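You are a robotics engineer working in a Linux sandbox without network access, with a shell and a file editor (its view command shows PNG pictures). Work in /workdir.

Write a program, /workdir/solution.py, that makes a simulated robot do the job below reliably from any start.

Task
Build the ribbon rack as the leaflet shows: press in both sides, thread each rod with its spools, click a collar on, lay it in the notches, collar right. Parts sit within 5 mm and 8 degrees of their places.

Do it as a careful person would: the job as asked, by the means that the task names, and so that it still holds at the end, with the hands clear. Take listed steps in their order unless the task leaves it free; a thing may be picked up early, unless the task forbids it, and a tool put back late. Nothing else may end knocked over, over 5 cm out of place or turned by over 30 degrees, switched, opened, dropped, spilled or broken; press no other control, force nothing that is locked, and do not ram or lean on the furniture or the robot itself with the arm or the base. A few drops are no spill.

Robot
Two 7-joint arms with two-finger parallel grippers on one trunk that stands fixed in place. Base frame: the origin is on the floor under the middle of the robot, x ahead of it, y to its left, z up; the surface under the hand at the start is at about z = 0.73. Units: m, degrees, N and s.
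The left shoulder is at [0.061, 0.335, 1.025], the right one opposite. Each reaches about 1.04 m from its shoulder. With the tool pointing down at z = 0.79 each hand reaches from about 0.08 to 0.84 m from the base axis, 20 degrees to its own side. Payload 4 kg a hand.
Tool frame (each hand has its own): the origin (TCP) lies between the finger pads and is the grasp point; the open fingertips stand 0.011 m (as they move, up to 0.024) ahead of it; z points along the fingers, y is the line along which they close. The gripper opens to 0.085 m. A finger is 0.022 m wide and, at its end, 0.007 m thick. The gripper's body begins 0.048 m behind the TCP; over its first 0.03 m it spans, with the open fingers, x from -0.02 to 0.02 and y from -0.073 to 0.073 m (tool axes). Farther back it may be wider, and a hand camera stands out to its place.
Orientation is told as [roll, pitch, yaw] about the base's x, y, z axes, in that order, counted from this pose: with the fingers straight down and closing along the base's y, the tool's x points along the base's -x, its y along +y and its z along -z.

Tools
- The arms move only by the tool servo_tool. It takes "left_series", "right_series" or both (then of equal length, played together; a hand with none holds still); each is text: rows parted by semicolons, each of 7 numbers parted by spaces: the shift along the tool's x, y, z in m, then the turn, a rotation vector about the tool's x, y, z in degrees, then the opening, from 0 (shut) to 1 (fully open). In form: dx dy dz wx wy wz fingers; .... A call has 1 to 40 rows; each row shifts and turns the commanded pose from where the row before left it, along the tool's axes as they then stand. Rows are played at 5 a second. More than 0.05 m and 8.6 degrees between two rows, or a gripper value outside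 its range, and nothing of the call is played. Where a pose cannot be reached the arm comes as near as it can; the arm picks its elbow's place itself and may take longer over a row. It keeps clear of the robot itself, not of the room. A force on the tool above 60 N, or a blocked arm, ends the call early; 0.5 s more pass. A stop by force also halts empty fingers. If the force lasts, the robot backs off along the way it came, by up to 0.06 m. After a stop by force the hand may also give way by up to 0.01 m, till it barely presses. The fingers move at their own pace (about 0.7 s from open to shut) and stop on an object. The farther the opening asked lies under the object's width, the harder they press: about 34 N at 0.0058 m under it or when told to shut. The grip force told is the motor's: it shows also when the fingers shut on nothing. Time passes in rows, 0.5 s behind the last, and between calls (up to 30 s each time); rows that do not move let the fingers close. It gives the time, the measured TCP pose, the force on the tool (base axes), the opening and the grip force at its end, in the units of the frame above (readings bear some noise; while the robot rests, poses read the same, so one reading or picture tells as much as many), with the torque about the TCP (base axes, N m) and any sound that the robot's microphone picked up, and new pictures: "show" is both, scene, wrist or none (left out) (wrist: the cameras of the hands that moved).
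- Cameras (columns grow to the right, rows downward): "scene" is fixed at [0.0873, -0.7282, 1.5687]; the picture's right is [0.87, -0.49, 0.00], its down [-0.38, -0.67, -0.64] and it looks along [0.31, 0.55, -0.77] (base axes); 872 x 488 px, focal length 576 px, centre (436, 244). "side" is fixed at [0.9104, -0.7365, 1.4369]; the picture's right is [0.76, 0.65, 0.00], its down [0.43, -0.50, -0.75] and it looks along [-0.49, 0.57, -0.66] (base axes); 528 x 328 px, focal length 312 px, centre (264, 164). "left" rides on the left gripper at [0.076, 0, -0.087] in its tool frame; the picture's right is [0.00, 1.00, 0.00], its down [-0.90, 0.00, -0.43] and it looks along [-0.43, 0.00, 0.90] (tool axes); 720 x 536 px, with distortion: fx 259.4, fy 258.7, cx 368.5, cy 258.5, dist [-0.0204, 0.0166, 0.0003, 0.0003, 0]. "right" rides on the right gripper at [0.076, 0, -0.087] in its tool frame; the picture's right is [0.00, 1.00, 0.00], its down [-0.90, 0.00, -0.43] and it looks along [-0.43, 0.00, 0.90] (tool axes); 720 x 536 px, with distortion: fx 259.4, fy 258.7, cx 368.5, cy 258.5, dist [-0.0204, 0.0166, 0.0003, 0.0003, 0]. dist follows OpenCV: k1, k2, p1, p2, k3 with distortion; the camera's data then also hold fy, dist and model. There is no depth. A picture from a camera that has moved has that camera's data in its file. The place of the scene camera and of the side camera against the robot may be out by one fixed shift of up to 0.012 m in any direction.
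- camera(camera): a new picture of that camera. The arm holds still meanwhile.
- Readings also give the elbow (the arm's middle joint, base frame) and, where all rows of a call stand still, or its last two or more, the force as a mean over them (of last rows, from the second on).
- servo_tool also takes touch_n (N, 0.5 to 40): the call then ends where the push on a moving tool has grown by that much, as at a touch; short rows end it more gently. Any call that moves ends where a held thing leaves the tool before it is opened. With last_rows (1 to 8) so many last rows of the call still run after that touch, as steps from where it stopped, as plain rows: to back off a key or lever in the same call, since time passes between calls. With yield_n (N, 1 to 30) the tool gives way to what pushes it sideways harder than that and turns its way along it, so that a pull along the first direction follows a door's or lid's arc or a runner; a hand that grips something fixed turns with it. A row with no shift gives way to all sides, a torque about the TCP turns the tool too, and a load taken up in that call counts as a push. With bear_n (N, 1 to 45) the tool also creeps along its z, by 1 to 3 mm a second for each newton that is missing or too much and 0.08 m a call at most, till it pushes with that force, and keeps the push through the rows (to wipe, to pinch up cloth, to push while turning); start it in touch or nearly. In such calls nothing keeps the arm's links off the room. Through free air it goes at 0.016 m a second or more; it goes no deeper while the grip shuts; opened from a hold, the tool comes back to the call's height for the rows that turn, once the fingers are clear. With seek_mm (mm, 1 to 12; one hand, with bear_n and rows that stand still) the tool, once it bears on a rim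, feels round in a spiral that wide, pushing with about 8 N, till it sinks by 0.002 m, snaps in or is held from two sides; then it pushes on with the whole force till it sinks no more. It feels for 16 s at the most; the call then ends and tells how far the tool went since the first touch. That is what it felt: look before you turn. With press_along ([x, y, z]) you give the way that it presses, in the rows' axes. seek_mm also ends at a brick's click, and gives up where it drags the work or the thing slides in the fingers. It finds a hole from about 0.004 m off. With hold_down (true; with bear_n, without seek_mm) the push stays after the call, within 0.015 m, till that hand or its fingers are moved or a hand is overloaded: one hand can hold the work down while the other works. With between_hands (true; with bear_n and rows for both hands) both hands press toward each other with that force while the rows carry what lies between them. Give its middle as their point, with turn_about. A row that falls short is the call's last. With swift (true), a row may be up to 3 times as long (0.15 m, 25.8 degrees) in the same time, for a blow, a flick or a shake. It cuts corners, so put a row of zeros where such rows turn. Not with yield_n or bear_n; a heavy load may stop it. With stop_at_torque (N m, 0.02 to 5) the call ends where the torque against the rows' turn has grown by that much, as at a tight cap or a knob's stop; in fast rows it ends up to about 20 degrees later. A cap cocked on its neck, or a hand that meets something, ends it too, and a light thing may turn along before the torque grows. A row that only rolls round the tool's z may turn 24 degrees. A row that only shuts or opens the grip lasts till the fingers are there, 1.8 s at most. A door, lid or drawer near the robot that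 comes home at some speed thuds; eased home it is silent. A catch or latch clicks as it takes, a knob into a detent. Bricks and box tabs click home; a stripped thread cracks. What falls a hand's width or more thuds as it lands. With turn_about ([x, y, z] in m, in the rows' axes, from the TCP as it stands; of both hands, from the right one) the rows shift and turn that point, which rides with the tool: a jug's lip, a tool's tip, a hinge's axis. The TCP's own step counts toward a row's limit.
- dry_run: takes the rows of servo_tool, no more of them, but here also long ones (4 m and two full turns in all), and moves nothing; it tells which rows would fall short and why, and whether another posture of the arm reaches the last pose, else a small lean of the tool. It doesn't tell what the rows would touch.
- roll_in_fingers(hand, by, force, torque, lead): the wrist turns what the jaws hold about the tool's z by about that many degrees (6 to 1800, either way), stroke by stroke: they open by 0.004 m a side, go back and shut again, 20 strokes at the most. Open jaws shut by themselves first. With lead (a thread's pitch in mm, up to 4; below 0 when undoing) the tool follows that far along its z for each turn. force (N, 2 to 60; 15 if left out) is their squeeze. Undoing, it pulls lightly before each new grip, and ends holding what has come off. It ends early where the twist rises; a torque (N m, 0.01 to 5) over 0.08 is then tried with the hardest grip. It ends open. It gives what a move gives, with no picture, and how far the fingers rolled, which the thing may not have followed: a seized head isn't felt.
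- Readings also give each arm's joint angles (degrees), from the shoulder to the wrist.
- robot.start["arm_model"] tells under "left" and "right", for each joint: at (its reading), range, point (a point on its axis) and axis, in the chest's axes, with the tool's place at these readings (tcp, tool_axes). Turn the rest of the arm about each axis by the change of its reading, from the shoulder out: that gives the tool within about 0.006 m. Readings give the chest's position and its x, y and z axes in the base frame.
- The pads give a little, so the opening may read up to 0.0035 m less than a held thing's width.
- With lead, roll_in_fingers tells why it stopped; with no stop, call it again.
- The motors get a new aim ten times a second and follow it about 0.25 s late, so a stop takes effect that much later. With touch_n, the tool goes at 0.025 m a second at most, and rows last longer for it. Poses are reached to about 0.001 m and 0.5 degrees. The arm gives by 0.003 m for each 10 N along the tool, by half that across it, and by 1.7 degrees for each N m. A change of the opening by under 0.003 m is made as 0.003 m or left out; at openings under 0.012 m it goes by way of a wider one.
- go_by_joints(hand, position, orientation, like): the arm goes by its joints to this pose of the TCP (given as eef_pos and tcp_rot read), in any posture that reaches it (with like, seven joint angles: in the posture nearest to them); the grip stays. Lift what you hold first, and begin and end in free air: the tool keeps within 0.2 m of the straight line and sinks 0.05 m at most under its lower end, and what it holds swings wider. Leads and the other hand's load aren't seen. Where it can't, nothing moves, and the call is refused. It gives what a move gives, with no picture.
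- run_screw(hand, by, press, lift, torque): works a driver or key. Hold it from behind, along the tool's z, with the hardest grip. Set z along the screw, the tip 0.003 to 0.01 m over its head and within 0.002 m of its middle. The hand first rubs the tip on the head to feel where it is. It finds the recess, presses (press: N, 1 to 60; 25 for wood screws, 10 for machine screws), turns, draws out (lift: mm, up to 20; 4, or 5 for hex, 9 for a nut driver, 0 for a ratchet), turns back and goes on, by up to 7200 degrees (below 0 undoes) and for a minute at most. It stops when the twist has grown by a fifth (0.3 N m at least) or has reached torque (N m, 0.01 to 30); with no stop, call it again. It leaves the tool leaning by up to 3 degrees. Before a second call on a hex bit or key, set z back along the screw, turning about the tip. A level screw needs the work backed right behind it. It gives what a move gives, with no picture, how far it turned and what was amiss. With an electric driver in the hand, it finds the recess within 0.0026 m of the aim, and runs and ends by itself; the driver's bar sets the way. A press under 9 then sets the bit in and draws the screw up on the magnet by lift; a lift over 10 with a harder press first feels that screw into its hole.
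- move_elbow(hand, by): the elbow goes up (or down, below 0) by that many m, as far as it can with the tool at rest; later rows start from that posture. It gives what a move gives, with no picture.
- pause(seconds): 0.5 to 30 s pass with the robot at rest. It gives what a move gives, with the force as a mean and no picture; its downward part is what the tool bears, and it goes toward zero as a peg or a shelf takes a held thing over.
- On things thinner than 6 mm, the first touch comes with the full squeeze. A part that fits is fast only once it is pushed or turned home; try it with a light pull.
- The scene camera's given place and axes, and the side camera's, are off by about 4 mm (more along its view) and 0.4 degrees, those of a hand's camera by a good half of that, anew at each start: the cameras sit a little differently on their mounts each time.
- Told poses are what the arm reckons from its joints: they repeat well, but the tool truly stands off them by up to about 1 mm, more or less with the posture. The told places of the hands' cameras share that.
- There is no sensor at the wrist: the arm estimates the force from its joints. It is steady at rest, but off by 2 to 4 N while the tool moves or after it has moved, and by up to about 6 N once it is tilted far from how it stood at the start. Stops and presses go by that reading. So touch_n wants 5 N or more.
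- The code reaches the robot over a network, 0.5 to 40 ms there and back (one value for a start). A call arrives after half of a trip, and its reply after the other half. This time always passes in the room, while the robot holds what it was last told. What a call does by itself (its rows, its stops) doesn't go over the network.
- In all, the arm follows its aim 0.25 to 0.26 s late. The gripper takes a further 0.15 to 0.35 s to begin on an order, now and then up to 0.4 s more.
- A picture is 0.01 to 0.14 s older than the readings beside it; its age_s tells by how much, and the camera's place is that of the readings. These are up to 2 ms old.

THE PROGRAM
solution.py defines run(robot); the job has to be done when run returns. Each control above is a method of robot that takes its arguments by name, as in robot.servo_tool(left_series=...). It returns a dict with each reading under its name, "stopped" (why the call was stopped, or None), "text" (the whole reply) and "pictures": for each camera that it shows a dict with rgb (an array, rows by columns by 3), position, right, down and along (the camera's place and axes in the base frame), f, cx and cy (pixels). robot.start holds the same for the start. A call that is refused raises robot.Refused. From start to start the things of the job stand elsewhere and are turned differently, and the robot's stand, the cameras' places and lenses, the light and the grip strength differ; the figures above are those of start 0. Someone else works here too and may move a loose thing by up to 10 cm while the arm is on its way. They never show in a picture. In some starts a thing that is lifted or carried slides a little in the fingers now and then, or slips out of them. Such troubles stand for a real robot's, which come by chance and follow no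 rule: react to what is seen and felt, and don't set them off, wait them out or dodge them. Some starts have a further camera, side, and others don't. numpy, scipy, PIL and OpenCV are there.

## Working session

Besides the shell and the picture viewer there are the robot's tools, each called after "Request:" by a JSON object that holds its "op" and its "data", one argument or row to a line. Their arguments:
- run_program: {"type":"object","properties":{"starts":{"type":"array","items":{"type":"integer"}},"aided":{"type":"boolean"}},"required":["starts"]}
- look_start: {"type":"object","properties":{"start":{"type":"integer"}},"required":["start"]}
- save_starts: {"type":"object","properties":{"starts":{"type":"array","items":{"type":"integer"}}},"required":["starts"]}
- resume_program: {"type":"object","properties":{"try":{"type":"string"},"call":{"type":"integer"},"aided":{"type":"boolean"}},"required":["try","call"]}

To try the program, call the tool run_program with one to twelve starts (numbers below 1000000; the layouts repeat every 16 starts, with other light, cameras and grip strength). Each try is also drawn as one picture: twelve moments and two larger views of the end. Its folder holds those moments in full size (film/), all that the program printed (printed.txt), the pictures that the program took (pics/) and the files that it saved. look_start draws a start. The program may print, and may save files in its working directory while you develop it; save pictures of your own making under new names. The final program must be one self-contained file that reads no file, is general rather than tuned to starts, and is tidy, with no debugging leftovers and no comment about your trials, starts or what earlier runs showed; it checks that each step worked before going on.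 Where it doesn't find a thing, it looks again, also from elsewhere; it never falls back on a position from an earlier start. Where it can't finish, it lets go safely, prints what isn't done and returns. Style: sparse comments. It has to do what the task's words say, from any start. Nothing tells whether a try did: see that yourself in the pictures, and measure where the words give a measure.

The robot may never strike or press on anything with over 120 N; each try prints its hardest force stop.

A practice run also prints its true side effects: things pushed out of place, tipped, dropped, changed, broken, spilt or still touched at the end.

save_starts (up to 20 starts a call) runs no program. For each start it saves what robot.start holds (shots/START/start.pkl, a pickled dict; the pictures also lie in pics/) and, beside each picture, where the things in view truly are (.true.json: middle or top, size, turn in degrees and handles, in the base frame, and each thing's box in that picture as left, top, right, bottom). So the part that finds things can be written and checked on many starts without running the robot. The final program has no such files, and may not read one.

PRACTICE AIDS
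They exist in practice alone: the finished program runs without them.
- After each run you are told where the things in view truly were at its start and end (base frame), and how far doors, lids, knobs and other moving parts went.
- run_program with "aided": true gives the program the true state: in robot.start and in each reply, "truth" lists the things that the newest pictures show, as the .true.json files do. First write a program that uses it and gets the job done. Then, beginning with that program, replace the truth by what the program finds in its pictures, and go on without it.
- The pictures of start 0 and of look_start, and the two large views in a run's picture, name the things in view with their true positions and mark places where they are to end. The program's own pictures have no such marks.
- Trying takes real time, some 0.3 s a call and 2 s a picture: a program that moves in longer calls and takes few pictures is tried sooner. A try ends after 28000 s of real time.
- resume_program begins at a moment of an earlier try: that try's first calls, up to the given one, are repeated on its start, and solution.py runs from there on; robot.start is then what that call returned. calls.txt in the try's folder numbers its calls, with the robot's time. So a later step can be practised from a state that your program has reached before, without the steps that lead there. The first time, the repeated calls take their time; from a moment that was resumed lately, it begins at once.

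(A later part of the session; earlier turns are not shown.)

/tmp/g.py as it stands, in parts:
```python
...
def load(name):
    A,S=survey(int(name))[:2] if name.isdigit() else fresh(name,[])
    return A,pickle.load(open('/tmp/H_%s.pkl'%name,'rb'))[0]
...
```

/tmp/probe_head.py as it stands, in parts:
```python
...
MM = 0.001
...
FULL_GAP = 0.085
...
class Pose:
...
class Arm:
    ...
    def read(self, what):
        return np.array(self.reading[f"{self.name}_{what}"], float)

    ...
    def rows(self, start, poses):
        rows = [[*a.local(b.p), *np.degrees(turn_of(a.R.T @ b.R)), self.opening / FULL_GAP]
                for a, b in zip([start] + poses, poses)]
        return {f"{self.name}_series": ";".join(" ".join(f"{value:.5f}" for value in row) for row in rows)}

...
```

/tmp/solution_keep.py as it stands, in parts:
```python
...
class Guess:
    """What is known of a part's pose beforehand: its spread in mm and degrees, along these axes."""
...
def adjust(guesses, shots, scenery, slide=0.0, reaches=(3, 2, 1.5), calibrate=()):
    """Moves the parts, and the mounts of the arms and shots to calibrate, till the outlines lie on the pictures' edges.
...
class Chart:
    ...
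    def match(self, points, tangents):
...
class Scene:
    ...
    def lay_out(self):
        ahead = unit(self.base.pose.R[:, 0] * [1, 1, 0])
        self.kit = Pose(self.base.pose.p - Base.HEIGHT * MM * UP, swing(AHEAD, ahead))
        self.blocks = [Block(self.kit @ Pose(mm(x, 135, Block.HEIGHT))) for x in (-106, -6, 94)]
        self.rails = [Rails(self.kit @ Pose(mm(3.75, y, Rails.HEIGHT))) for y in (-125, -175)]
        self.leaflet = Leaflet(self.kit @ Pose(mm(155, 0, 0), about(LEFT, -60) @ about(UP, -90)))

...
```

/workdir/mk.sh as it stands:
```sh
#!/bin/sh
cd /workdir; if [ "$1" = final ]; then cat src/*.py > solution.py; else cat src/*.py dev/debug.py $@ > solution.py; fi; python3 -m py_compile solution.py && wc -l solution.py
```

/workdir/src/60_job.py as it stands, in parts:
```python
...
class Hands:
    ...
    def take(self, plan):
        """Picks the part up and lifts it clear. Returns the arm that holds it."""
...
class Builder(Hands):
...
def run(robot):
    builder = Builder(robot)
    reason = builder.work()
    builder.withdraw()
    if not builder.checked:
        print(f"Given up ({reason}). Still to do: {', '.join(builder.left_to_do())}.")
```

```bash
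cd /workdir && cat > dev/inject.py <<'EOF'
"""usage: inject.py START 'LAID,ROW_STATE' [extra.py] : survey afresh in a part-built kit.
state: list per row of (number of rings, fastened)"""
import sys, pickle, base64, subprocess
st = pickle.load(open('/workdir/shots/%s/start.pkl' % sys.argv[1], 'rb'))
st = {k: (v if k != "pictures" else {n: {a: b for a, b in p.items() if a != "rgb"} for n, p in v.items()}) for k, v in st.items() if k != "truth"}
open('/workdir/dev/_res.py', 'w').write('''
import base64
_init0 = Builder.__init__
def _init(self, robot):
    now = robot.start; robot.start = pickle.loads(base64.b64decode("%s")); _init0(self, robot); robot.start = now
    r = robot.pause(seconds=0.5)
    for a in self.arms.values():
        a.reading = r; a.opening = min(a.gap, FULL_GAP)
Builder.__init__ = _init
_sinit = Scene.__init__
def _si(self):
    _sinit(self); self.sides = []; self.base.filled = ["left", "right"]
Scene.__init__ = _si
_rl = Scene.read_leaflet
def _r(self, shot):
    _rl(self, shot)
    for row, (n, fast) in enumerate(%s):
        rod = self.rods[row]; rod.row = row; rod.fastened = fast
        for c in self.rows[row][:n]:
            ring = next(r for r in self.rings if r.colour == c); self.rings.remove(ring); rod.rings.append(ring)
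Scene.read_leaflet = _r
''' % (base64.b64encode(pickle.dumps(st)).decode(), sys.argv[2]))
subprocess.run(['/workdir/mk.sh', 'dev/_res.py'] + sys.argv[3:])
EOF
python3 dev/inject.py 145 '[(5,True),(5,False)]'
```

```text
2381 solution.py
```

Request:
{"op": "resume_program", "data": {
  "try": "048_start145",
  "call": 359
}}

```text
start 145: the program ran to its end; ended at 705 s after 37 calls; force stops 0; side effects: none; picture: runs/055_start145/film.png
truly, at the start (base frame, m): spool rod middle [0.401, 0.08, 0.811], turned -26.0 degrees; red ribbon spool middle [0.439, -0.31, 0.75], turned 85.0 degrees; gold ribbon spool middle [0.464, 0.305, 0.75], turned -90.0 degrees; green ribbon spool middle [0.442, -0.483, 0.75], turned -22.0 degrees; white ribbon spool middle [0.536, 0.231, 0.75], turned 11.0 degrees; spool rod middle [0.469, 0.085, 0.815], turned -90.0 degrees; blue ribbon spool middle [0.369, 0.22, 0.75], turned -90.0 degrees; white ribbon spool middle [0.299, -0.452, 0.75], turned 173.0 degrees; pink ribbon spool middle [0.391, 0.296, 0.75], turned -177.0 degrees; red ribbon spool middle [0.658, 0.272, 0.75], turned -37.0 degrees; spool rod middle [0.637, 0.095, 0.796], turned -93.0 degrees; green ribbon spool middle [0.464, 0.22, 0.75], turned -90.0 degrees; pink ribbon spool middle [0.344, -0.336, 0.75], turned -168.0 degrees; gold ribbon spool middle [0.572, -0.453, 0.75], turned 44.0 degrees; blue ribbon spool middle [0.6, -0.341, 0.75], turned -125.0 degrees; stepped rack side middle [0.479, -0.175, 0.787], turned -90.0 degrees
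truly, at the end (base frame, m): spool rod middle [0.542, -0.049, 0.829], turned 180.0 degrees; red ribbon spool middle [0.439, -0.31, 0.75], turned 85.0 degrees; gold ribbon spool middle [0.464, 0.305, 0.75], turned -90.0 degrees; green ribbon spool middle [0.442, -0.483, 0.75], turned -22.0 degrees; white ribbon spool middle [0.482, 0.077, 0.811], turned -37.0 degrees; spool rod middle [0.485, 0.075, 0.824], turned -134.0 degrees; blue ribbon spool middle [0.542, -0.081, 0.828], turned 0.0 degrees; white ribbon spool middle [0.299, -0.452, 0.75], turned 173.0 degrees; pink ribbon spool middle [0.542, -0.036, 0.828], turned 0.0 degrees; red ribbon spool middle [0.492, 0.07, 0.852], turned -49.0 degrees; spool rod middle [0.569, 0.085, 0.815], turned 151.0 degrees; green ribbon spool middle [0.542, -0.013, 0.828], turned 0.0 degrees; pink ribbon spool middle [0.487, 0.074, 0.832], turned 164.0 degrees; gold ribbon spool middle [0.542, -0.058, 0.828], turned 180.0 degrees; blue ribbon spool middle [0.477, 0.08, 0.79], turned -134.0 degrees; stepped rack side middle [0.479, 0.014, 0.795], turned -90.0 degrees
Given up (the base is not in sight). Still to do: thread the back rod, click its collar on, lay the back rod in its notches, thread the middle rod, click its collar on, lay the middle rod in its notches, thread the front rod, click its collar on, lay the front rod in its notches.
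FAIL ['651:the base is not in sight', '656:the base is not in sight', '661:the base is not in sight', '666:the base is not in sight', '671:the base is not in sight', '676:the base is not in sight', '681:the base is not in sight', '686:the base is not in sight', '691:the base is not in sight', '696:the base is not in sight']
```

```bash
cd /workdir && cat > dev/anchor145.py <<'EOF'

def _anchor(self, shots):
    self.base.pose = Pose([0.4753, -0.0485, 0.7565])
    adjust([Guess(self.base, 5, (0.2, 0.2, 2))], shots, [], 6 * MM)
    self.lay_out()
Scene.anchor = _anchor
EOF
python3 dev/inject.py 145 '[(5,True),(5,False)]' dev/anchor145.py
```

```text
2387 solution.py
```

Request:
{"op": "resume_program", "data": {
  "try": "048_start145",
  "call": 359
}}

```text
start 145: the program ran to its end; ended at 1630 s after 510 calls; force stops 0; side effects: none; picture: runs/056_start145/film.png
truly, at the start (base frame, m): spool rod middle [0.401, 0.08, 0.811], turned -26.0 degrees; red ribbon spool middle [0.439, -0.31, 0.75], turned 85.0 degrees; gold ribbon spool middle [0.464, 0.305, 0.75], turned -90.0 degrees; green ribbon spool middle [0.442, -0.483, 0.75], turned -22.0 degrees; white ribbon spool middle [0.536, 0.231, 0.75], turned 11.0 degrees; spool rod middle [0.469, 0.085, 0.815], turned -90.0 degrees; blue ribbon spool middle [0.369, 0.22, 0.75], turned -90.0 degrees; white ribbon spool middle [0.299, -0.452, 0.75], turned 173.0 degrees; pink ribbon spool middle [0.391, 0.296, 0.75], turned -177.0 degrees; red ribbon spool middle [0.658, 0.272, 0.75], turned -37.0 degrees; spool rod middle [0.637, 0.095, 0.796], turned -93.0 degrees; green ribbon spool middle [0.464, 0.22, 0.75], turned -90.0 degrees; pink ribbon spool middle [0.344, -0.336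, 0.75], turned -168.0 degrees; gold ribbon spool middle [0.572, -0.453, 0.75], turned 44.0 degrees; blue ribbon spool middle [0.6, -0.341, 0.75], turned -125.0 degrees; stepped rack side middle [0.479, -0.175, 0.787], turned -90.0 degrees
truly, at the end (base frame, m): spool rod middle [0.538, -0.028, 0.829], turned 179.0 degrees; red ribbon spool middle [0.433, -0.288, 0.75], turned 84.0 degrees; gold ribbon spool middle [0.462, 0.327, 0.75], turned -90.0 degrees; green ribbon spool middle [0.435, -0.461, 0.75], turned -22.0 degrees; white ribbon spool middle [0.465, 0.107, 0.802], turned 14.0 degrees; spool rod middle [0.465, 0.107, 0.815], turned -87.0 degrees; blue ribbon spool middle [0.537, -0.06, 0.828], turned -1.0 degrees; white ribbon spool middle [0.292, -0.429, 0.75], turned 172.0 degrees; pink ribbon spool middle [0.538, -0.015, 0.828], turned -1.0 degrees; red ribbon spool middle [0.465, 0.107, 0.845], turned 25.0 degrees; spool rod middle [0.565, 0.106, 0.815], turned 151.0 degrees; green ribbon spool middle [0.538, 0.007, 0.828], turned -1.0 degrees; pink ribbon spool middle [0.465, 0.107, 0.823], turned -142.0 degrees; gold ribbon spool middle [0.537, -0.037, 0.828], turned 179.0 degrees; blue ribbon spool middle [0.465, 0.107, 0.78], turned -84.0 degrees; stepped rack side middle [0.476, 0.035, 0.795], turned -91.0 degrees
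Given up (not found: base). Still to do: lay the back rod in its notches, click its collar on, lay the middle rod in its notches, thread the front rod, click its collar on, lay the front rod in its notches.
FAIL ['742:the rod slipped out of the fingers', '882:the rod slipped out of the fingers', '971:not found: base', '1051:not found: base', '1136:not found: base', '1218:not found: base', '1301:not found: base', '1381:not found: base', '1475:not found: base', '1542:not found: base', '1619:not found: base']
```

```bash
cd /workdir && grep -v "shot" runs/056_start145/log.txt | head -90 | cut -c1-260
```

```text
 640.6 SURVEY
 702.3   search rod (array([66.5, -1.4, 90.7]), array([-0., -1., -0.])) rod (array([  9.3, 122.7,  85.4]), array([ 0.2, -0.1,  1. ])) rod (array([ 92.8, 133.4,  77.4]), array([-0.,  0.,  1.])) collar (array([ -2.4, 198.1,   6.1]), array([0., 0., 1.])) red spoo
 702.3 STAND 1
 702.3   TAKE rod [  9.1 122.6  85.3] 1.15 left az93 tilt28 cam-0.4 in part [  7.3   8.2 152. ] open 25
 735.6   fit rod 71/280 moved [-0.3  0.9 -0.3] tilt 15.9
 742.6      left [ 23.8 122.  196.6] F [-0.9 -0.7  0.5] gap 0.0 stopped in row 4 (left hand): the held thing left the tool; the commanded pose is now the measured one
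 742.6   take failed: ['[ 49.8 137.  272.6] F[0.8 1.2 1.2] g85.1', '[ 32.3 123.7 224.1] F[ 0.6 -0.6  1.3] g50.6', '[ 27.8 122.7 193.6] F[-0.6 -0.4  0.5] g25.3', '[ 23.5 121.7 164.8] F[-1.  -1.4  4.1] g25.6', '[ 23.6 121.3 166.3] F[-0.5 -1.1  6.9] g9.0', '[ 23.
 742.6 TROUBLE stand the rod slipped out of the fingers
 742.6 LOOK_AGAIN
 793.3   review 82/44 91/44 94/44 94/44 0/0 0/0 70/44 95/44 68/1761 68/1369 68/723 72/484 85/441 83/525 75/207 83/402 lost
 793.3   search rod (array([  6.3, 119.7,  85.1]), array([ 0.2, -0.2,  1. ]))
 793.3 STAND 1
 793.3   TAKE rod [  6.3 119.7  85.1] 1.07 right az134 tilt24 cam-0.4 in part [ -1.6  10.8 152. ] open 25
 820.6   fit rod 68/272 moved [-0.1 -0.7 -0.7] tilt 15.7
 832.3   fit block 68/36 moved [-0.5 -1.4 -0.2] tilt 0.0
 832.3   measure az186 tilt40 cam-0.6 hold [ 0.2 -0.1 -0.3] [-0.3 -0.7  0.2] gap 9.0 supports 11/212 15/233 23/219 16/223 20/198 17/237 68/36
 836.4      right [-18.5 131.6 181.4] F [ 1.8  1.2 -0.3] gap 9.0 
 838.5      right [-19.  131.2 170.3] F [ 1.8  2.7 -0.5] gap 9.0 
 840.3      right [-19.  130.5 159.5] F [1.3 1.1 0.8] gap 9.0 
 840.3   lower None
 843.5   fit rod 75/272 moved [-0.3 -2.   0.2] tilt 0.0
 843.5 CLICK_COLLAR rod
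 850.2      right [ -8.  132.6 158.4] F [1.  1.4 0.6] gap 14.4 
 851.3      right [ -7.7 133.  158.2] F [0.6 0.8 3.8] gap 14.4 
 852.4      right [ -7.3 132.8 158. ] F [0.3 1.  7. ] gap 14.4 
 853.5      right [ -7.4 133.3 157.9] F [0.3 0.4 9.6] gap 14.4 
 854.6      right [ -6.9 133.6 157.9] F [-0.7  0.2 14. ] gap 14.4 
 855.7      right [ -6.9 133.8 157.8] F [-0.8 -0.1 16.6] gap 14.4 
 856.8      right [ -6.7 134.  156.9] F [-1.9 -0.7 20.1] gap 14.4  heard: snap
 857.9      right [ -7.3 133.1 157.1] F [-0.5  1.7  7.2] gap 14.4 
 859.0      right [ -7.5 133.  157.1] F [0.4 2.  2.8] gap 14.4 
 859.0   press True
 860.5 LAY rod
 860.5   TAKE rod [ -7.4 131.7  76.8] 3.34 left az94 tilt69 cam-0.9 in part [-1.2 11.2 74.1] open 66
 871.9   fit rod 56/275 moved [0.7 1.6 0.7] tilt 0.0
 882.2      left [ -7.2 123.4 161.1] F [-0.9  1.3 -0.4] gap 18.9 stopped in row 9 (left hand): the held thing left the tool; the commanded pose is now the measured one heard: pop
 882.2 TROUBLE lay the rod slipped out of the fingers
 882.2 LOOK_AGAIN
 931.2   review 14/44 20/44 13/44 10/44 0/0 8/44 10/44 14/44 17/1654 52/1504 32/745 11/495 14/412 13/508 20/281 17/353 lost base rod collar red spool gold spool green spool white spool
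 931.2   search base None rod (array([-11.2, 155. ,  77.2]), array([-0.,  0.,  1.])) rod (array([ 89.5, 153.9,  77.3]), array([-0., -0.,  1.])) collar (array([ -5.4, 219.9,   6. ]), array([0., 0., 1.])) red spool (array([ -40.9, -241.4,   11.5]), array([-0.,  
 971.5   search base None
 971.5 TROUBLE look_again not found: base
 971.5 LOOK_AGAIN
1024.2   review 0/0 0/0 3/44 6/44 3/44 8/44 5/44 12/44 48/1924 75/1771 74/1781 75/1538 66/1302 56/1070 42/811 17/734 75/1777 67/671 91/379 83/423 82/405 82/172 83/302 lost
1024.2   search base None
1051.2   search base None
1051.2 TROUBLE look_again not found: base
1051.2 LOOK_AGAIN
1099.7   review 17/9 0/0 6/44 8/44 2/44 3/44 5/44 5/44 48/1651 74/1569 75/1591 76/1367 66/1148 55/932 42/714 18/658 75/1571 63/608 88/395 89/349 84/414 82/299 86/199 lost
1099.7   search base None
1136.9   search base None
1136.9 TROUBLE look_again not found: base
1136.9 LOOK_AGAIN
1191.7   review 3/44 3/44 3/44 3/40 0/0 19/44 3/44 4/44 48/1755 74/1887 75/1885 77/1642 67/1379 56/1120 42/846 20/774 75/1874 70/783 90/362 80/339 81/695 76/312 83/409 lost
1191.7   search base None
1218.0   search base None
1218.0 TROUBLE look_again not found: base
1218.0 LOOK_AGAIN
1271.3   review 0/0 0/0 9/44 2/44 2/44 2/44 5/44 10/35 48/1597 76/1668 76/1668 77/1472 68/1236 57/1011 42/767 17/692 76/1660 68/743 89/348 80/313 84/606 71/206 85/299 lost
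1271.3   search base None
1301.1   search base None
1301.1 TROUBLE look_again not found: base
1301.1 LOOK_AGAIN
1354.9   review 5/44 3/44 2/44 1/25 12/9 0/0 3/44 4/44 52/1687 73/1702 74/1693 76/1492 67/1265 56/1046 42/790 15/722 74/1710 68/692 87/377 85/508 80/505 82/408 77/400 lost
1354.9   search base None
1381.3   search base None
1381.3 TROUBLE look_again not found: base
1381.3 LOOK_AGAIN
1449.4   review 0/0 20/44 6/44 3/44 7/44 4/44 6/44 5/23 52/1490 74/1990 73/1984 76/1734 67/1449 55/1183 41/899 17/807 73/1978 68/772 89/364 85/497 81/531 81/326 81/405 lost
1449.4   search base None
1475.1   search base None
1475.1 TROUBLE look_again not found: base
1475.1 LOOK_AGAIN
1516.1   review 0/0 0/0 6/44 14/44 3/44 0/0 1/44 5/44 49/1500 76/1575 76/1568 77/1363 67/1134 56/927 43/708 17/666 76/1567 71/657 88/409 89/276 79/494 91/198 82/196 lost
1516.1   search base None
1542.5   search base None
1542.5 TROUBLE look_again not found: base
1542.5 LOOK_AGAIN
1600.8   review 0/0 0/0 23/44 9/44 0/44 3/44 4/44 7/14 49/1789 77/1568 77/1584 78/1404 70/1172 61/944 45/712 15/652 77/1577 72/620 90/332 85/411 83/601 80/398 82/399 lost
1600.8   search base None
1619.6   search base None
1619.6 TROUBLE look_again not found: base
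1619.6 WITHDRAW
1629.5 END ['base'] cpu 194
```

View /workdir/runs/056_start145/film.png

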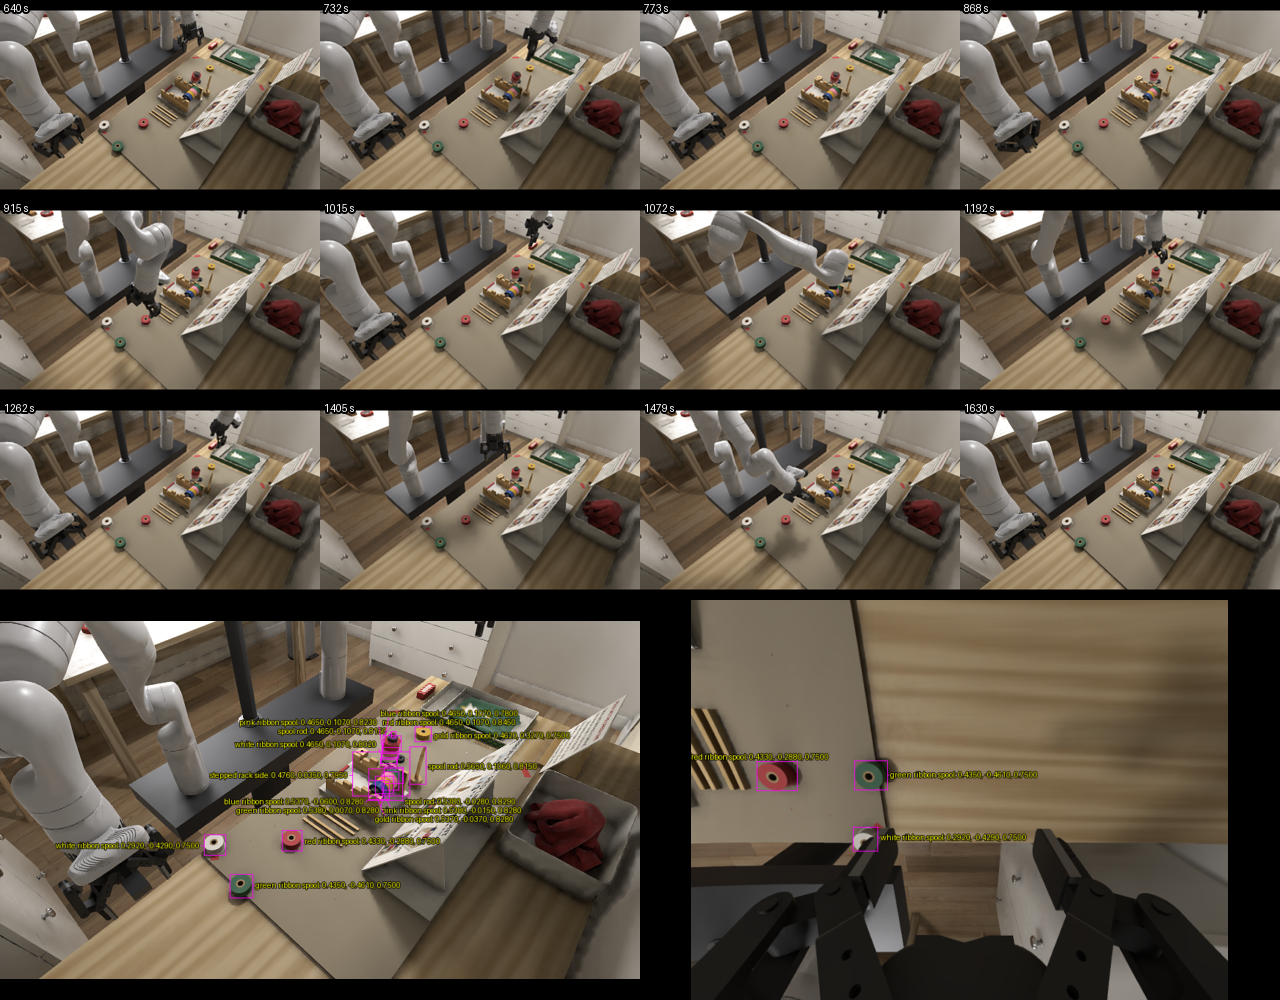

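```bash
cd /workdir && awk '$2>=860 && $2<=905' runs/056_start145/calls.txt | tr '\n' ';'; grep -n "shot" runs/056_start145/log.txt | sed -n '24,36p'; cat > dev/_peek.py <<'EOF'
def run(robot):
    r = robot.pause(seconds=0.5)
    print(r["text"][:900])
    robot.camera(camera="left"); robot.camera(camera="scene")
EOF
cp dev/_peek.py solution.py
```

```text
461 860.5 s servo_tool;462 862.7 s dry_run;463 867.6 s servo_tool;464 867.6 s dry_run;465 871.9 s servo_tool;466 871.9 s camera;467 873.9 s servo_tool;468 876.4 s servo_tool;469 877.9 s servo_tool;470 880.1 s servo_tool;471 880.2 s dry_run;472 882.2 s servo_tool;473 882.3 s dry_run;474 890.0 s servo_tool;475 890.0 s camera;476 890.2 s dry_run;477 898.8 s servo_tool;478 900.5 s servo_tool;479 900.5 s camera;480 900.6 s dry_run;481 902.8 s servo_tool;482 902.8 s camera;483 902.9 s dry_run;62: 890.0   shot 23 left bias [ 0.9  0.6 -0.3] j [ -2.  28. -67. 109.  49.  75. 133.]
63: 900.5   shot 24 left bias [ 0.9  0.9 -0.2] j [ -17.   22.   11.   96.   -4.   63. -125.]
64: 902.8   shot 25 left bias [1.  1.  0.3] j [  -3.   32.    6.   83.  -32.   78. -121.]
65: 907.0   shot 26 left bias [0.4 1.2 0. ] j [-19.  39. -14.  58.   6.  93. -46.]
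66: 914.6   shot 27 right bias [-0.7 -0.7 -0.3] j [ -5.  31.  -3.  78.  -3.  82. -91.]
67: 918.2   shot 28 right bias [-0.4 -0.4 -0.6] j [ -14.    5.  -26.  112.   -3.   60. -166.]
68: 921.3   shot 29 right bias [-0.4 -0.1 -0.7] j [  40.   26.  -36.   95.  -46.   60. -115.]
69: 931.2   shot 30 right bias [-0.4  0.2 -0.5] j [ 38.  37.  18.  66.  32.  79. 120.]
72: 962.1   shot 31 right bias [-0.4 -0.  -0.2] j [  16.   28.  -35.   97.  -34.   53. -114.]
73: 964.1   shot 32 right bias [-0.1 -0.2 -0.3] j [  33.   53.  -22.   48.  -27.   96. -114.]
74: 966.2   shot 33 right bias [-0.1 -0.4 -0.6] j [   7.   47.  -30.   64.  -11.   79. -117.]
75: 969.0   shot 34 right bias [-0.4 -0.6 -0.4] j [ 10.  48. -17.  57.   2.  89. -66.]
76: 971.5   shot 35 right bias [-0.7 -0.7 -1. ] j [ -20.   31.  -34.  107.   15.   39. -108.]
```

Request:
{"op": "resume_program", "data": {
  "try": "056_start145",
  "call": 472
}}

```text
start 145: the program ran to its end; ended at 890 s after 3 calls; force stops 0; side effects: rr spool03 is still touched; rr spool21 is still touched; picture: runs/057_start145/film.png
truly, at the start (base frame, m): spool rod middle [0.401, 0.08, 0.811], turned -26.0 degrees; red ribbon spool middle [0.439, -0.31, 0.75], turned 85.0 degrees; gold ribbon spool middle [0.464, 0.305, 0.75], turned -90.0 degrees; green ribbon spool middle [0.442, -0.483, 0.75], turned -22.0 degrees; white ribbon spool middle [0.536, 0.231, 0.75], turned 11.0 degrees; spool rod middle [0.469, 0.085, 0.815], turned -90.0 degrees; blue ribbon spool middle [0.369, 0.22, 0.75], turned -90.0 degrees; white ribbon spool middle [0.299, -0.452, 0.75], turned 173.0 degrees; pink ribbon spool middle [0.391, 0.296, 0.75], turned -177.0 degrees; red ribbon spool middle [0.658, 0.272,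 0.75], turned -37.0 degrees; spool rod middle [0.637, 0.095, 0.796], turned -93.0 degrees; green ribbon spool middle [0.464, 0.22, 0.75], turned -90.0 degrees; pink ribbon spool middle [0.344, -0.336, 0.75], turned -168.0 degrees; gold ribbon spool middle [0.572, -0.453, 0.75], turned 44.0 degrees; blue ribbon spool middle [0.6, -0.341, 0.75], turned -125.0 degrees; stepped rack side middle [0.479, -0.175, 0.787], turned -90.0 degrees
truly, at the end (base frame, m): spool rod middle [0.542, -0.049, 0.829], turned 180.0 degrees; red ribbon spool middle [0.439, -0.31, 0.75], turned 85.0 degrees; gold ribbon spool middle [0.464, 0.305, 0.75], turned -90.0 degrees; green ribbon spool middle [0.442, -0.483, 0.75], turned -22.0 degrees; white ribbon spool middle [0.46, -0.006, 0.889], turned 98.0 degrees; spool rod middle [0.472, -0.008, 0.892], turned 60.0 degrees; blue ribbon spool middle [0.542, -0.081, 0.828], turned 0.0 degrees; white ribbon spool middle [0.299, -0.452, 0.75], turned 173.0 degrees; pink ribbon spool middle [0.542, -0.036, 0.828], turned 0.0 degrees; red ribbon spool middle [0.502, -0.012, 0.899], turned 92.0 degrees; spool rod middle [0.569, 0.085, 0.815], turned 151.0 degrees; green ribbon spool middle [0.542, -0.013, 0.828], turned 0.0 degrees; pink ribbon spool middle [0.481, -0.009, 0.895], turned -66.0 degrees; gold ribbon spool middle [0.542, -0.058, 0.828], turned 180.0 degrees; blue ribbon spool middle [0.438, -0.004, 0.881], turned 62.0 degrees; stepped rack side middle [0.479, 0.014, 0.795], turned -90.0 degrees
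time_s: 889.7
left_eef_pos: [0.4707, -0.0143, 0.9021]
left_tcp_rot: [31.2, 1.3, 2.8]
left_contact_force: [0.3, 1.0, -0.1]
left_mean force: [0.29, 0.94, -0.21]
left_ft_torque: [-0.18, 0.57, 0.36]
left_finger_gap: 0.0499
left_finger_force: 40.6
left_joint angles: [38.4, 61.9, -35.4, 46.6, 42.8, 107.7, 114.4]
left_elbow: [0.3542, 0.1059, 1.226]
right_eef_pos: [0.4578, -0.6352, 1.0056]
right_tcp_rot: [0.0, 5.1, 180.0]
right_contact_force: [1.4, 1.1, -0.3]
right_mean force: [1.46, 1.17, -0.38]
right_ft_torque: [-0.17, 0.25, -0.02]
right_finger_gap: 0.0144
right_finger_force: 0.0
right_joint angles: [-25.6, 25.7, 21.8, 82.4, -13.7, 70.4, 49.3]
right_elbow: [0.2241, -0.4149, 1.4032]
chest position: [0.0001, -0.0001, 1.0248]
chest axes: [[1.0, 0.0, 0.0], [0.0, 1.0, 0.0], [0.0, 0.0, 1.0]]
```

```bash
cd /workdir && cat > /tmp/slips.py <<'EOF'
import glob,re
for f in sorted(glob.glob('runs/*/log.txt')):
    L=open(f).read().splitlines(); take=None; step=None; tfit=None
    for i,l in enumerate(L):
        if re.match(r'\s*[\d.]+ [A-Z_]{3,}', l) and 'TROUBLE' not in l: step=l.split()[1]
        if ' TAKE ' in l: take=l; tfit=None
        if take and tfit is None and ' fit ' in l: tfit=float(l.split()[0])
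        if 'held thing left' in l or 'pop' in l:
            t=float(l.split()[0])
            print(f.split('/')[1], step, 'dt %.1f'%(t-tfit) if tfit else '', ' '.join(take.split()[2:])[:95] if take else '', '|', ' '.join(l.split()[1:])[:120].replace('the held thing left the tool; the commanded pose is now the measured one','LEFT'), 'POP' if 'pop' in l else '', 'THUD' if 'thud' in l else '')
EOF
python3 /tmp/slips.py | cut -c1-250; diff <(cut -d' ' -f1-4 runs/056_start145/calls.txt | head -472) <(cut -d' ' -f1-4 runs/057_start145/calls.txt | head -472) | head -20
```

```text
015_start34 PRESS_SIDE dt 7.9 side [ 3.8 -175.9 48.4] 0.04 left az67 tilt0 cam-0.0 in part [22. -0. 76.] open 26 | left [ 27.4 -174.1 126.6] F [-0.6 -0.3 -0.5] gap 0.0 stopped in row 8 (left hand): the held thing left the tool; the com  
015_start41 STAND_ROD dt 13.7 rod [ 9.8 179.2 13.2] 1.16 left az166 tilt13 cam+0.2 in part [ 14.7 -13.3 134.8] open 25 | left [ 84.4 153.8 174.4] F [ 2.3 1.3 -0.4] gap 0.0 stopped in row 27 (left hand): the held thing left the tool; the comm  
015_start41 THREAD dt 9.7 green spool [ 18.7 -407.2 11.6] 0.19 right az109 tilt37 cam+0.6 in part [-1.1 2.9 10.9] open 66 | right [ -10. -319.5 90.3] F [2. 1.1 1. ] gap 42.1 stopped in row 3 (right hand): the held thing left the tool; the comma  
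017_start59 PRESS_SIDE dt 10.0 side [ 4.1 -125.2 48.1] 1.29 right az135 tilt0 cam+0.0 in part [22. -0. 76.] open 18 | right [ 25.3 39.9 107.4] F [-1.6 0. 0.2] gap 0.0 stopped in row 7 (right hand): the held thing left the tool; the comman  
017_start61 THREAD dt 10.9 red spool [127.6 432.4 10.1] 0.27 left az260 tilt38 cam+0.6 in part [-0.7 -4.2 12.5] open 66 | left [ 8.8 192.6 179.2] F [ 0.4 -1.2 2.2] gap 42.3 stopped in row 9 (left hand): the held thing left the tool; the comma  THUD
017_start61 LAY dt 11.5 rod [ -5.1 134.7 75.8] 1.79 left az72 tilt70 cam-0.9 in part [ 3.5 10.7 74.1] open 66 | left [-97.5 144.4 127.5] F [ 0.9 -2.7 1.1] gap 22.1 stopped in row 15 (left hand): the held thing left the tool; the com  
017_start62 PRESS_SIDE dt 7.7 side [ 4.2 -175.2 48.5] 0.02 right az28 tilt0 cam-0.0 in part [22. 0. 76.] open 26 | right [ 25.7 -175.4 126.2] F [ 0.2 -3.4 1.2] gap 0.0 stopped in row 7 (right hand): the held thing left the tool; the co  
017_start63 PRESS_SIDE dt 7.8 side [ 4.2 -174.9 46.7] 0.02 right az95 tilt0 cam+0.0 in part [22. -0. 76.] open 26 | right [ 25.5 -174.2 125. ] F [ 0.8 0.5 -1.2] gap 0.0 stopped in row 8 (right hand): the held thing left the tool; the co  
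017_start63 THREAD dt 11.1 white spool [ -70. -408.4 9.3] 0.54 right az250 tilt37 cam+0.6 in part [-1.7 -4.6 13.3] open 66 | right [ 21.3 -142. 141.8] F [ 0.9 0.5 -0.4] gap 41.6 stopped in row 9 (right hand): the held thing left the tool; the co  THU
021_start78 LAY dt 11.3 rod [ 94.5 135.9 76. ] 4.40 left az77 tilt79 cam+1.0 in part [ 3.3 15.4 72.8] open 66 | left [ 20.8 78. 163.7] F [1.6 0.1 1.3] gap 32.7 stopped in row 13 (left hand): the held thing left the tool; the command  
024_start4 PUT_AWAY dt 46.4 side [ 4.5 -125.3 48.5] 1.28 right az22 tilt0 cam-0.0 in part [22. -0. 76.] open 18 | right [ 28.3 -95.1 123.2] F [-0.4 -1.2 -0.3] gap 0.0 stopped in row 4 (right hand): the held thing left the tool; the co  
025_start3 STAND dt 28.6 rod [ -4.7 164.4 12.3] 1.67 right az128 tilt15 cam+0.2 in part [ 15.9 -13.4 118.9] open 27 | right [ 96.8 115.4 135.9] F [-0.8 1.8 -0.5] gap 0.0 stopped in row 6 (right hand): the held thing left the tool; the com  
029_start80 LAY dt 10.8 rod [ -5. 138.2 74.8] 3.59 left az96 tilt69 cam-0.9 in part [-1.2 11.2 74.1] open 66 | left [ -8.5 125.8 143.8] F [-0.9 1.8 0.7] gap 38.9 stopped in row 10 (left hand): the held thing left the tool; the comm POP 
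029_start83 STAND dt 7.1 rod [ -5.3 164.5 12.6] 1.69 left az111 tilt18 cam+0.2 in part [ 12.1 -17.7 119. ] open 27 | left [-46.3 192. 45.8] F [-0.4 0.8 0.9] gap 0.0 stopped in row 3 (left hand): the held thing left the tool; the commande  
029_start87 THREAD dt 11.1 red spool [ -21.6 -238.1 10.9] 0.19 left az100 tilt38 cam+0.6 in part [-0.6 3.6 11.7] open 66 | left [ 7.4 -81.7 148.7] F [-1.3 -1.5 -2.3] gap 41.8 stopped in row 10 (left hand): the held thing left the tool; the com  
029_start90 THREAD dt 7.9 white spool [138.7 279.9 10.3] 0.33 right az190 tilt38 cam+0.6 in part [-4.2 -0.7 12.5] open 66 | right [133.2 279.7 70.4] F [-2.6 -0.9 0.4] gap 39.1 stopped in row 6 (right hand): the held thing left the tool; the com  
030_start80 THREAD dt 10.7 gold spool [ 92. -359.2 11.4] 0.56 right az90 tilt38 cam+0.6 in part [ 0. 3.1 10.9] open 66 | right [ 79.4 -199.3 110.7] F [-0.2 0.5 -3.6] gap 42.5 stopped in row 9 (right hand): the held thing left the tool; the c  
031_start101 THREAD dt 9.9 red spool [116.9 438.6 7.7] 0.19 left az250 tilt38 cam+0.6 in part [-2.1 -5.8 14.9] open 66 | left [ 56. 312.3 120.1] F [-0.8 -1. -2. ] gap 41.6 stopped in row 9 (left hand): the held thing left the tool; the comma  
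031_start101 THREAD dt 11.3 green spool [ -34. -358.3 10.1] 0.41 right az70 tilt38 cam+0.6 in part [ 1.5 4. 12.5] open 66 | right [ 2.4 -124. 129.9] F [ 0.3 -1. -0.5] gap 41.6 stopped in row 13 (right hand): the held thing left the tool; the co  THUD
031_start96 THREAD dt 11.6 gold spool [ 93.3 -358.2 10.7] 0.49 right az90 tilt37 cam+0.6 in part [-0. 3.7 11.7] open 66 | right [ 78.3 -145.6 125.7] F [ 2.1 -1.7 1.7] gap 38.9 stopped in row 12 (right hand): the held thing left the tool; the   
031_start96 THREAD dt 11.8 green spool [ -23.6 -349.7 11. ] 0.56 right az243 tilt36 cam+0.6 in part [ 1.3 -3.5 -11.7] open | right [ 39. -144.9 132.2] F [-0.3 -0.7 0.9] gap 41.1 stopped in row 13 (right hand): the held thing left the tool; the c  THU
031_start96 THREAD dt 8.2 white spool [-114.6 -387.9 11.9] 0.98 right az59 tilt30 cam+0.5 in part [ 1.2 2.2 11.3] open 66 | right [-111.2 -387.4 74. ] F [ 2.1 -2.1 1.3] gap 38.9 stopped in row 7 (right hand): the held thing left the tool; the c  
031_start98 THREAD dt 12.9 green spool [ -19. -405.8 10.8] 0.62 left az90 tilt37 cam+0.6 in part [-0. 3.7 11.7] open 66 | left [ 28.6 -86.9 150.7] F [ 0.5 -1.2 -0.5] gap 41.7 stopped in row 18 (left hand): the held thing left the tool; the co  
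036_start102 THREAD dt 10.4 pink spool [-105.3 -249.3 10.2] 0.41 right az99 tilt38 cam+0.6 in part [-0.7 4.2 12.5] open 66 | right [-121.8 -119.8 112.9] F [-0.1 0. 1.8] gap 38.8 stopped in row 8 (right hand): the held thing left the tool; the co  
036_start103 THREAD dt 7.3 collar [-90.9 201. 5.7] 0.54 left az105 tilt15 cam+0.3 in part [-0.7 3.8 20.5] open 46 | left [-91.1 205.3 72.5] F [-0.6 1.8 -1.9] gap 0.0 stopped in row 6 (left hand): the held thing left the tool; the comman  
036_start83 STAND dt 9.3 rod [ -5.3 164.6 12.5] 1.69 left az111 tilt18 cam+0.2 in part [ 21.5 -1.3 119. ] open 27 | left [-46.3 192.1 142.7] F [-0.7 -0.2 1.4] gap 0.0 stopped in row 4 (left hand): the held thing left the tool; the comma  THUD
036_start98 THREAD dt 8.5 pink spool [-106.9 432.7 9.1] 0.98 left az290 tilt29 cam+0.5 in part [ 1.4 -3.8 13.9] open 66 | left [-105.9 428.7 72.6] F [-1.1 -2.3 -0.2] gap 38.9 stopped in row 8 (left hand): the held thing left the tool; the com  
040_start128 PRESS_SIDE dt 7.3 side [ 4. -175.3 48.5] 1.14 right az105 tilt0 cam+0.0 in part [22. 0. 76.] open 18 | right [ 26.4 -173.6 122.5] F [0.2 1.6 0.1] gap 0.0 stopped in row 6 (right hand): the held thing left the tool; the comm  
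056_start145 STAND dt 7.0 rod [ 9.1 122.6 85.3] 1.15 left az93 tilt28 cam-0.4 in part [ 7.3 8.2 152. ] open 25 | left [ 23.8 122. 196.6] F [-0.9 -0.7 0.5] gap 0.0 stopped in row 4 (left hand): the held thing left the tool; the comman  
056_start145 LAY dt 10.3 rod [ -7.4 131.7 76.8] 3.34 left az94 tilt69 cam-0.9 in part [-1.2 11.2 74.1] open 66 | left [ -7.2 123.4 161.1] F [-0.9 1.3 -0.4] gap 18.9 stopped in row 9 (left hand): the held thing left the tool; the comm POP 
472c472
< 472 882.2 s servo_tool
---
> 472 888.7 s servo_tool
```

```bash
cd /workdir && for r in 042_start134 043_start134 044_start134 045_start134 046_start134 047_start134 051_start154 052_start154; do echo "== $r"; head -c 1500 runs/$r/printed.txt; echo; done; grep -A25 "POP\|heard: pop" runs/029_start80/log.txt | cut -c1-200 | head -40
```

```text
== 042_start134
time_s: 1089.7
left_eef_pos: [0.7674, 0.0943, 0.8709]
left_tcp_rot: [-0.9, 60.1, 101.4]
left_contact_force: [-0.8, -0.1, -2.4]
left_mean force: [-0.71, 0.15, -2.46]
left_ft_torque: [-0.13, -0.04, 0.34]
left_finger_gap: 0.05
left_finger_force: 39.4
left_joint angles: [-19.2, 74.7, -47.8, 55.2, -18.5, 50.0, 95.8]
left_elbow: [0.4399, 0.4701, 1.14]
right_eef_pos: [0.4593, -0.635, 1.0034]
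right_tcp_rot: [0.1, 5.3, -180.0]
right_contact_force: [-0.8, 1.1, -0.9]
right_mean force: [-0.86, 1.11, -0.97]
right_ft_torque: [-0.18, 0.05, 0.02]
right_finger_gap: 0.0148
right_finger_force: 0.1
right_joint angles: [-18.8, 27.1, 32.7, 82.9, -19.2, 71.1, 53.9]
right_elbow: [0.2419, -0.3988, 1.3981]
left joints allow a turn about the tool's z of: [110.0, -290.0]
chest position: [-0.0, 0.0001, 1.0249]
chest axes: [[1.0, 0.0, 0.0], [0.0, 1.0, 0.0], [0.0, 0.0, 1.0]]
stops so far: 1

== 043_start134
time_s: 1090.7
left_eef_pos: [0.8478, 0.1004, 1.0475]
left_tcp_rot: [142.5, -31.9, -156.9]
left_contact_force: [-22.4, -24.1, -9.2]
left_ft_torque: [-1.8, 0.79, 2.51]
left_finger_gap: 0.0396
left_finger_force: 0.3
left_joint angles: [-14.1, 100.1, -68.9, 60.5, -104.0, 67.2, 60.0]
left_elbow: [0.461, 0.4401, 0.957]
right_eef_pos: [0.4561, -0.637, 1.0022]
right_tcp_rot: [-0.1, 5.1, 179.8]
right_contact_force: [-2.2, 1.1, -1.7]
right_ft_torque: [-0.05, -0.27, 0.04]
right_finger_gap: 0.0148
right_finger_force: 0.2
right_joint angles: [-19.0, 27.2, 32.7, 82.9, -19.2, 71.2, 54.0]
right_elbow: [0.2431, -0.3998, 1.3971]
left joints allow a turn about the tool's z of: [170.0, -220.0]
chest position: [-0.0011, -0.0004, 1.0249]
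chest axes: [[1.0, -0.0003, 0.001], [0.0003, 1.0, 0.0002], [-0.001, -0.0002, 1.0]]
heard: pop, thud, thud, thud, thud
stops so far: 2, the hardest at 989 N
stopped in row 2 (left hand): the force on the tool passed its limit at 989 N (the readings are from after the stop); the commanded pose is now the measured one

== 044_start134
1091.3 [0.7674, 0.0942, 0.8707] [-0.9, 60.1, 101.4] [-0.9, 0.1, -2.5] [-0.15, -0.04, 0.33] 0.05 [0.4399, 0.4701, 1.14] None []
1093.8 [0.7674, 0.0942, 0.8707] [-0.9, 60.1, 101.4] [-0.8, 0.2, -2.4] [-0.14, -0.03, 0.32] 0.05 [0.4399, 0.4701, 1.14] None []
1094.5 [0.7672, 0.0943, 0.8807] [-0.8, 60.1, 101.5] [-0.8, -0.4, -3.5] [-0.23, -0.09, 0.38] 0.05 [0.4378, 0.4689, 1.147] None []
1095.2 [0.767, 0.0938, 0.8905] [-0.9, 60.1, 101.4] [-0.6, 0.0, -2.7] [-0.09, -0.06, 0.19] 0.05 [0.4359, 0.4679, 1.1529] None []
1096.0 [0.7673, 0.0942, 0.9009] [-0.8, 60.0, 101.4] [-1.2, -0.5, -3.3] [-0.05, -0.04, 0.33] 0.05 [0.434, 0.467, 1.1589] None []
1096.9 [0.7676, 0.094, 0.9106] [-0.9, 60.1, 101.4] [-1.1, -0.5, -2.4] [-0.03, -0.03, 0.31] 0.05 [0.433, 0.4659, 1.1651] None []
1097.6 [0.7677, 0.0942, 0.9206] [-0.9, 60.1, 101.4] [-1.4, -0.8, -2.5] [0.01, -0.12, 0.3] 0.05 [0.4308, 0.465, 1.171] None []
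1098.3 [0.7671, 0.0941, 0.931] [-0.9, 60.0, 101.4] [-1.0, -0.6, -1.8] [0.12, -0.04, 0.21] 0.05 [0.429, 0.464, 1.177] None []

== 045_start134
OK []

== 046_start134
hand-leaflet mm [76.2] all [31.1]
play 28 [(array([ 90., 144., 129.]), 'az101 tilt57 cam+0.8'), (array([ 87., 140., 129.]), 'az99 tilt50 cam+0.8'), (array([ 83., 137., 129.]), 'az96 tilt44 cam+0.7'), (array([ 79., 133., 131.]), 'az94 tilt38 cam+0.6'), (array([ 75., 129., 135.]), 'az91 tilt32 cam+0.5'), (array([ 70., 125., 138.]), 'az87 tilt26 cam+0.4')] [30. 30. 30. 34. 34. 32. 29. 27. 29. 35. 28. 26. 31. 29. 31. 32. 34. 34. 31. 28. 31. 34. 38. 24. 13.  6.  6.  6.]
-> None [-1.1  0.7 -2.5] 0.05

== 047_start134
carries 240 worst 4.447471191587417 gap 0.05

== 051_start154
time_s: 396.4
right_eef_pos: [0.4224, -0.024, 0.8678]
right_tcp_rot: [0.3, -60.4, 113.6]
right_contact_force: [-0.7, -0.6, -4.4]
right_mean force: [-0.71, -0.63, -4.31]
right_ft_torque: [0.42, 0.49, -0.35]
right_finger_gap: 0.0495
right_finger_force: 37.9
right_joint angles: [3.8, 50.2, -5.1, 100.8, -58.5, 69.0, -31.2]
right_elbow: [0.383, -0.314, 1.294]
right joints allow a turn about the tool's z of: [150.0, -310.0]
chest position: [0.0, -0.0, 1.0249]

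== 052_start154
time_s: 397.7
right_eef_pos: [0.4387, -0.0359, 0.8691]
right_tcp_rot: [-23.1, -54.3, 140.8]
right_contact_force: [-1.3, 0.2, -0.7]
right_ft_torque: [0.0, 0.14, -0.22]
right_finger_gap: 0.0
right_finger_force: 20.9
right_joint angles: [2.2, 49.3, -6.4, 98.9, -55.3, 67.5, -19.2]
right_elbow: [0.378, -0.3231, 1.3001]
right joints allow a turn about the tool's z of: [160.0, -290.0]
chest position: [0.0, -0.0, 1.0249]
heard: pop, thud, thud, thud, thud
stopped in row 4 (right hand): the held thing left the tool; the commanded pose is now the measured one

 700.2      left [ -8.5 125.8 143.8] F [-0.9  1.8  0.7] gap 38.9 stopped in row 10 (left hand): the held thing left the tool; the commanded pose is now the measured one heard: pop
 700.2 TROUBLE lay the rod slipped out of the fingers
 700.2 LOOK_AGAIN
 707.7   shot 66 left bias [-1.3 -0.4 -0.4] j [-23.  26. -41.  96.  44.  64. 128.]
 717.7   shot 67 left bias [-1.5 -0.5 -0.3] j [ -38.   29.   25.   86.  -11.   66. -117.]
 720.1   shot 68 left bias [-1.3 -0.3 -0.2] j [ -21.   36.   17.   74.  -38.   78. -115.]
 725.8   shot 69 left bias [-1.3 -0.2 -0.1] j [-12.  48. -16.  47.  -7.  88.  34.]
 733.2   shot 70 right bias [ 0.1 -0.3 -0.5] j [-11.  31.   3.  76.  -2.  78. -73.]
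 736.2   shot 71 right bias [ 0.4 -0.3 -0.5] j [ -59.   10.  -26.  116.   28.   55. -159.]
 740.9   shot 72 right bias [ 0.4 -0.1 -0.2] j [  20.   22.  -47.  105.  -50.   56. -133.]
 751.4   shot 73 right bias [ 1.   0.  -0.3] j [ 22.  41.  16.  60.  32.  88. 124.]
 751.4   review 73/44 0/0 90/44 83/44 0/0 0/0 86/44 88/44 72/1784 67/1441 67/680 90/436 87/447 83/319 84/391 82/174 lost
 751.4   search rod (array([ -5.1, 136.2,  75.9]), array([-0., -0.,  1.]))
 751.4 LAY rod
 751.4   TAKE rod [ -5.1 136.2  75.9] 3.79 right az170 tilt60 cam-0.9 in part [-13.6   2.9  78. ] open 66
 769.2   shot 74 right bias [ 0.5 -0.3 -0.3] j [ 60.  44.  -5. 115. -95.  60. -25.]
 769.2   fit rod 62/266 moved [-0.1  0.7 -1.2] tilt 0.5
 786.6      right [-10.4  50.7 169.6] F [-0.1  2.  -1.7] gap 49.7  heard: thud
 793.1   shot 75 right bias [ 0.6 -0.4 -0.5] j [ 22.  37.  25. 139. 130.  56. 138.]
 793.1   fit base 80/128 moved [-0.4 -0.  -0.9] tilt 0.0
 793.1   measure az221 tilt50 cam+0.4 hold [1.9 0.8 0.3] [  0.1 -16.9  -0.1] gap 49.7 supports 17/240 22/252 15/260 18/238 20/256 18/230 80/128
 798.6   shot 76 right bias [ 0.6 -0.4 -0.6] j [  6.  43.  22. 128. 103.  68. 151.]
 798.6   fit base 80/106 moved [ 0.2  0.  -0.3] tilt 0.0
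 798.6   measure az241 tilt56 cam+0.6 hold [ 0.2 -0.2 -1.2] [ 0.2 -1.7 -0.1] gap 49.7 supports 20/216 21/199 20/209 20/238 12/246 14/182 80/106
 803.1      right [ -1.5  -8.9 104.5] F [-0.4 -1.2  1.5] gap 49.7 
 805.2      right [-1.8 -9.5 92.4] F [-0.6 -1.3  1. ] gap 49.7 
```

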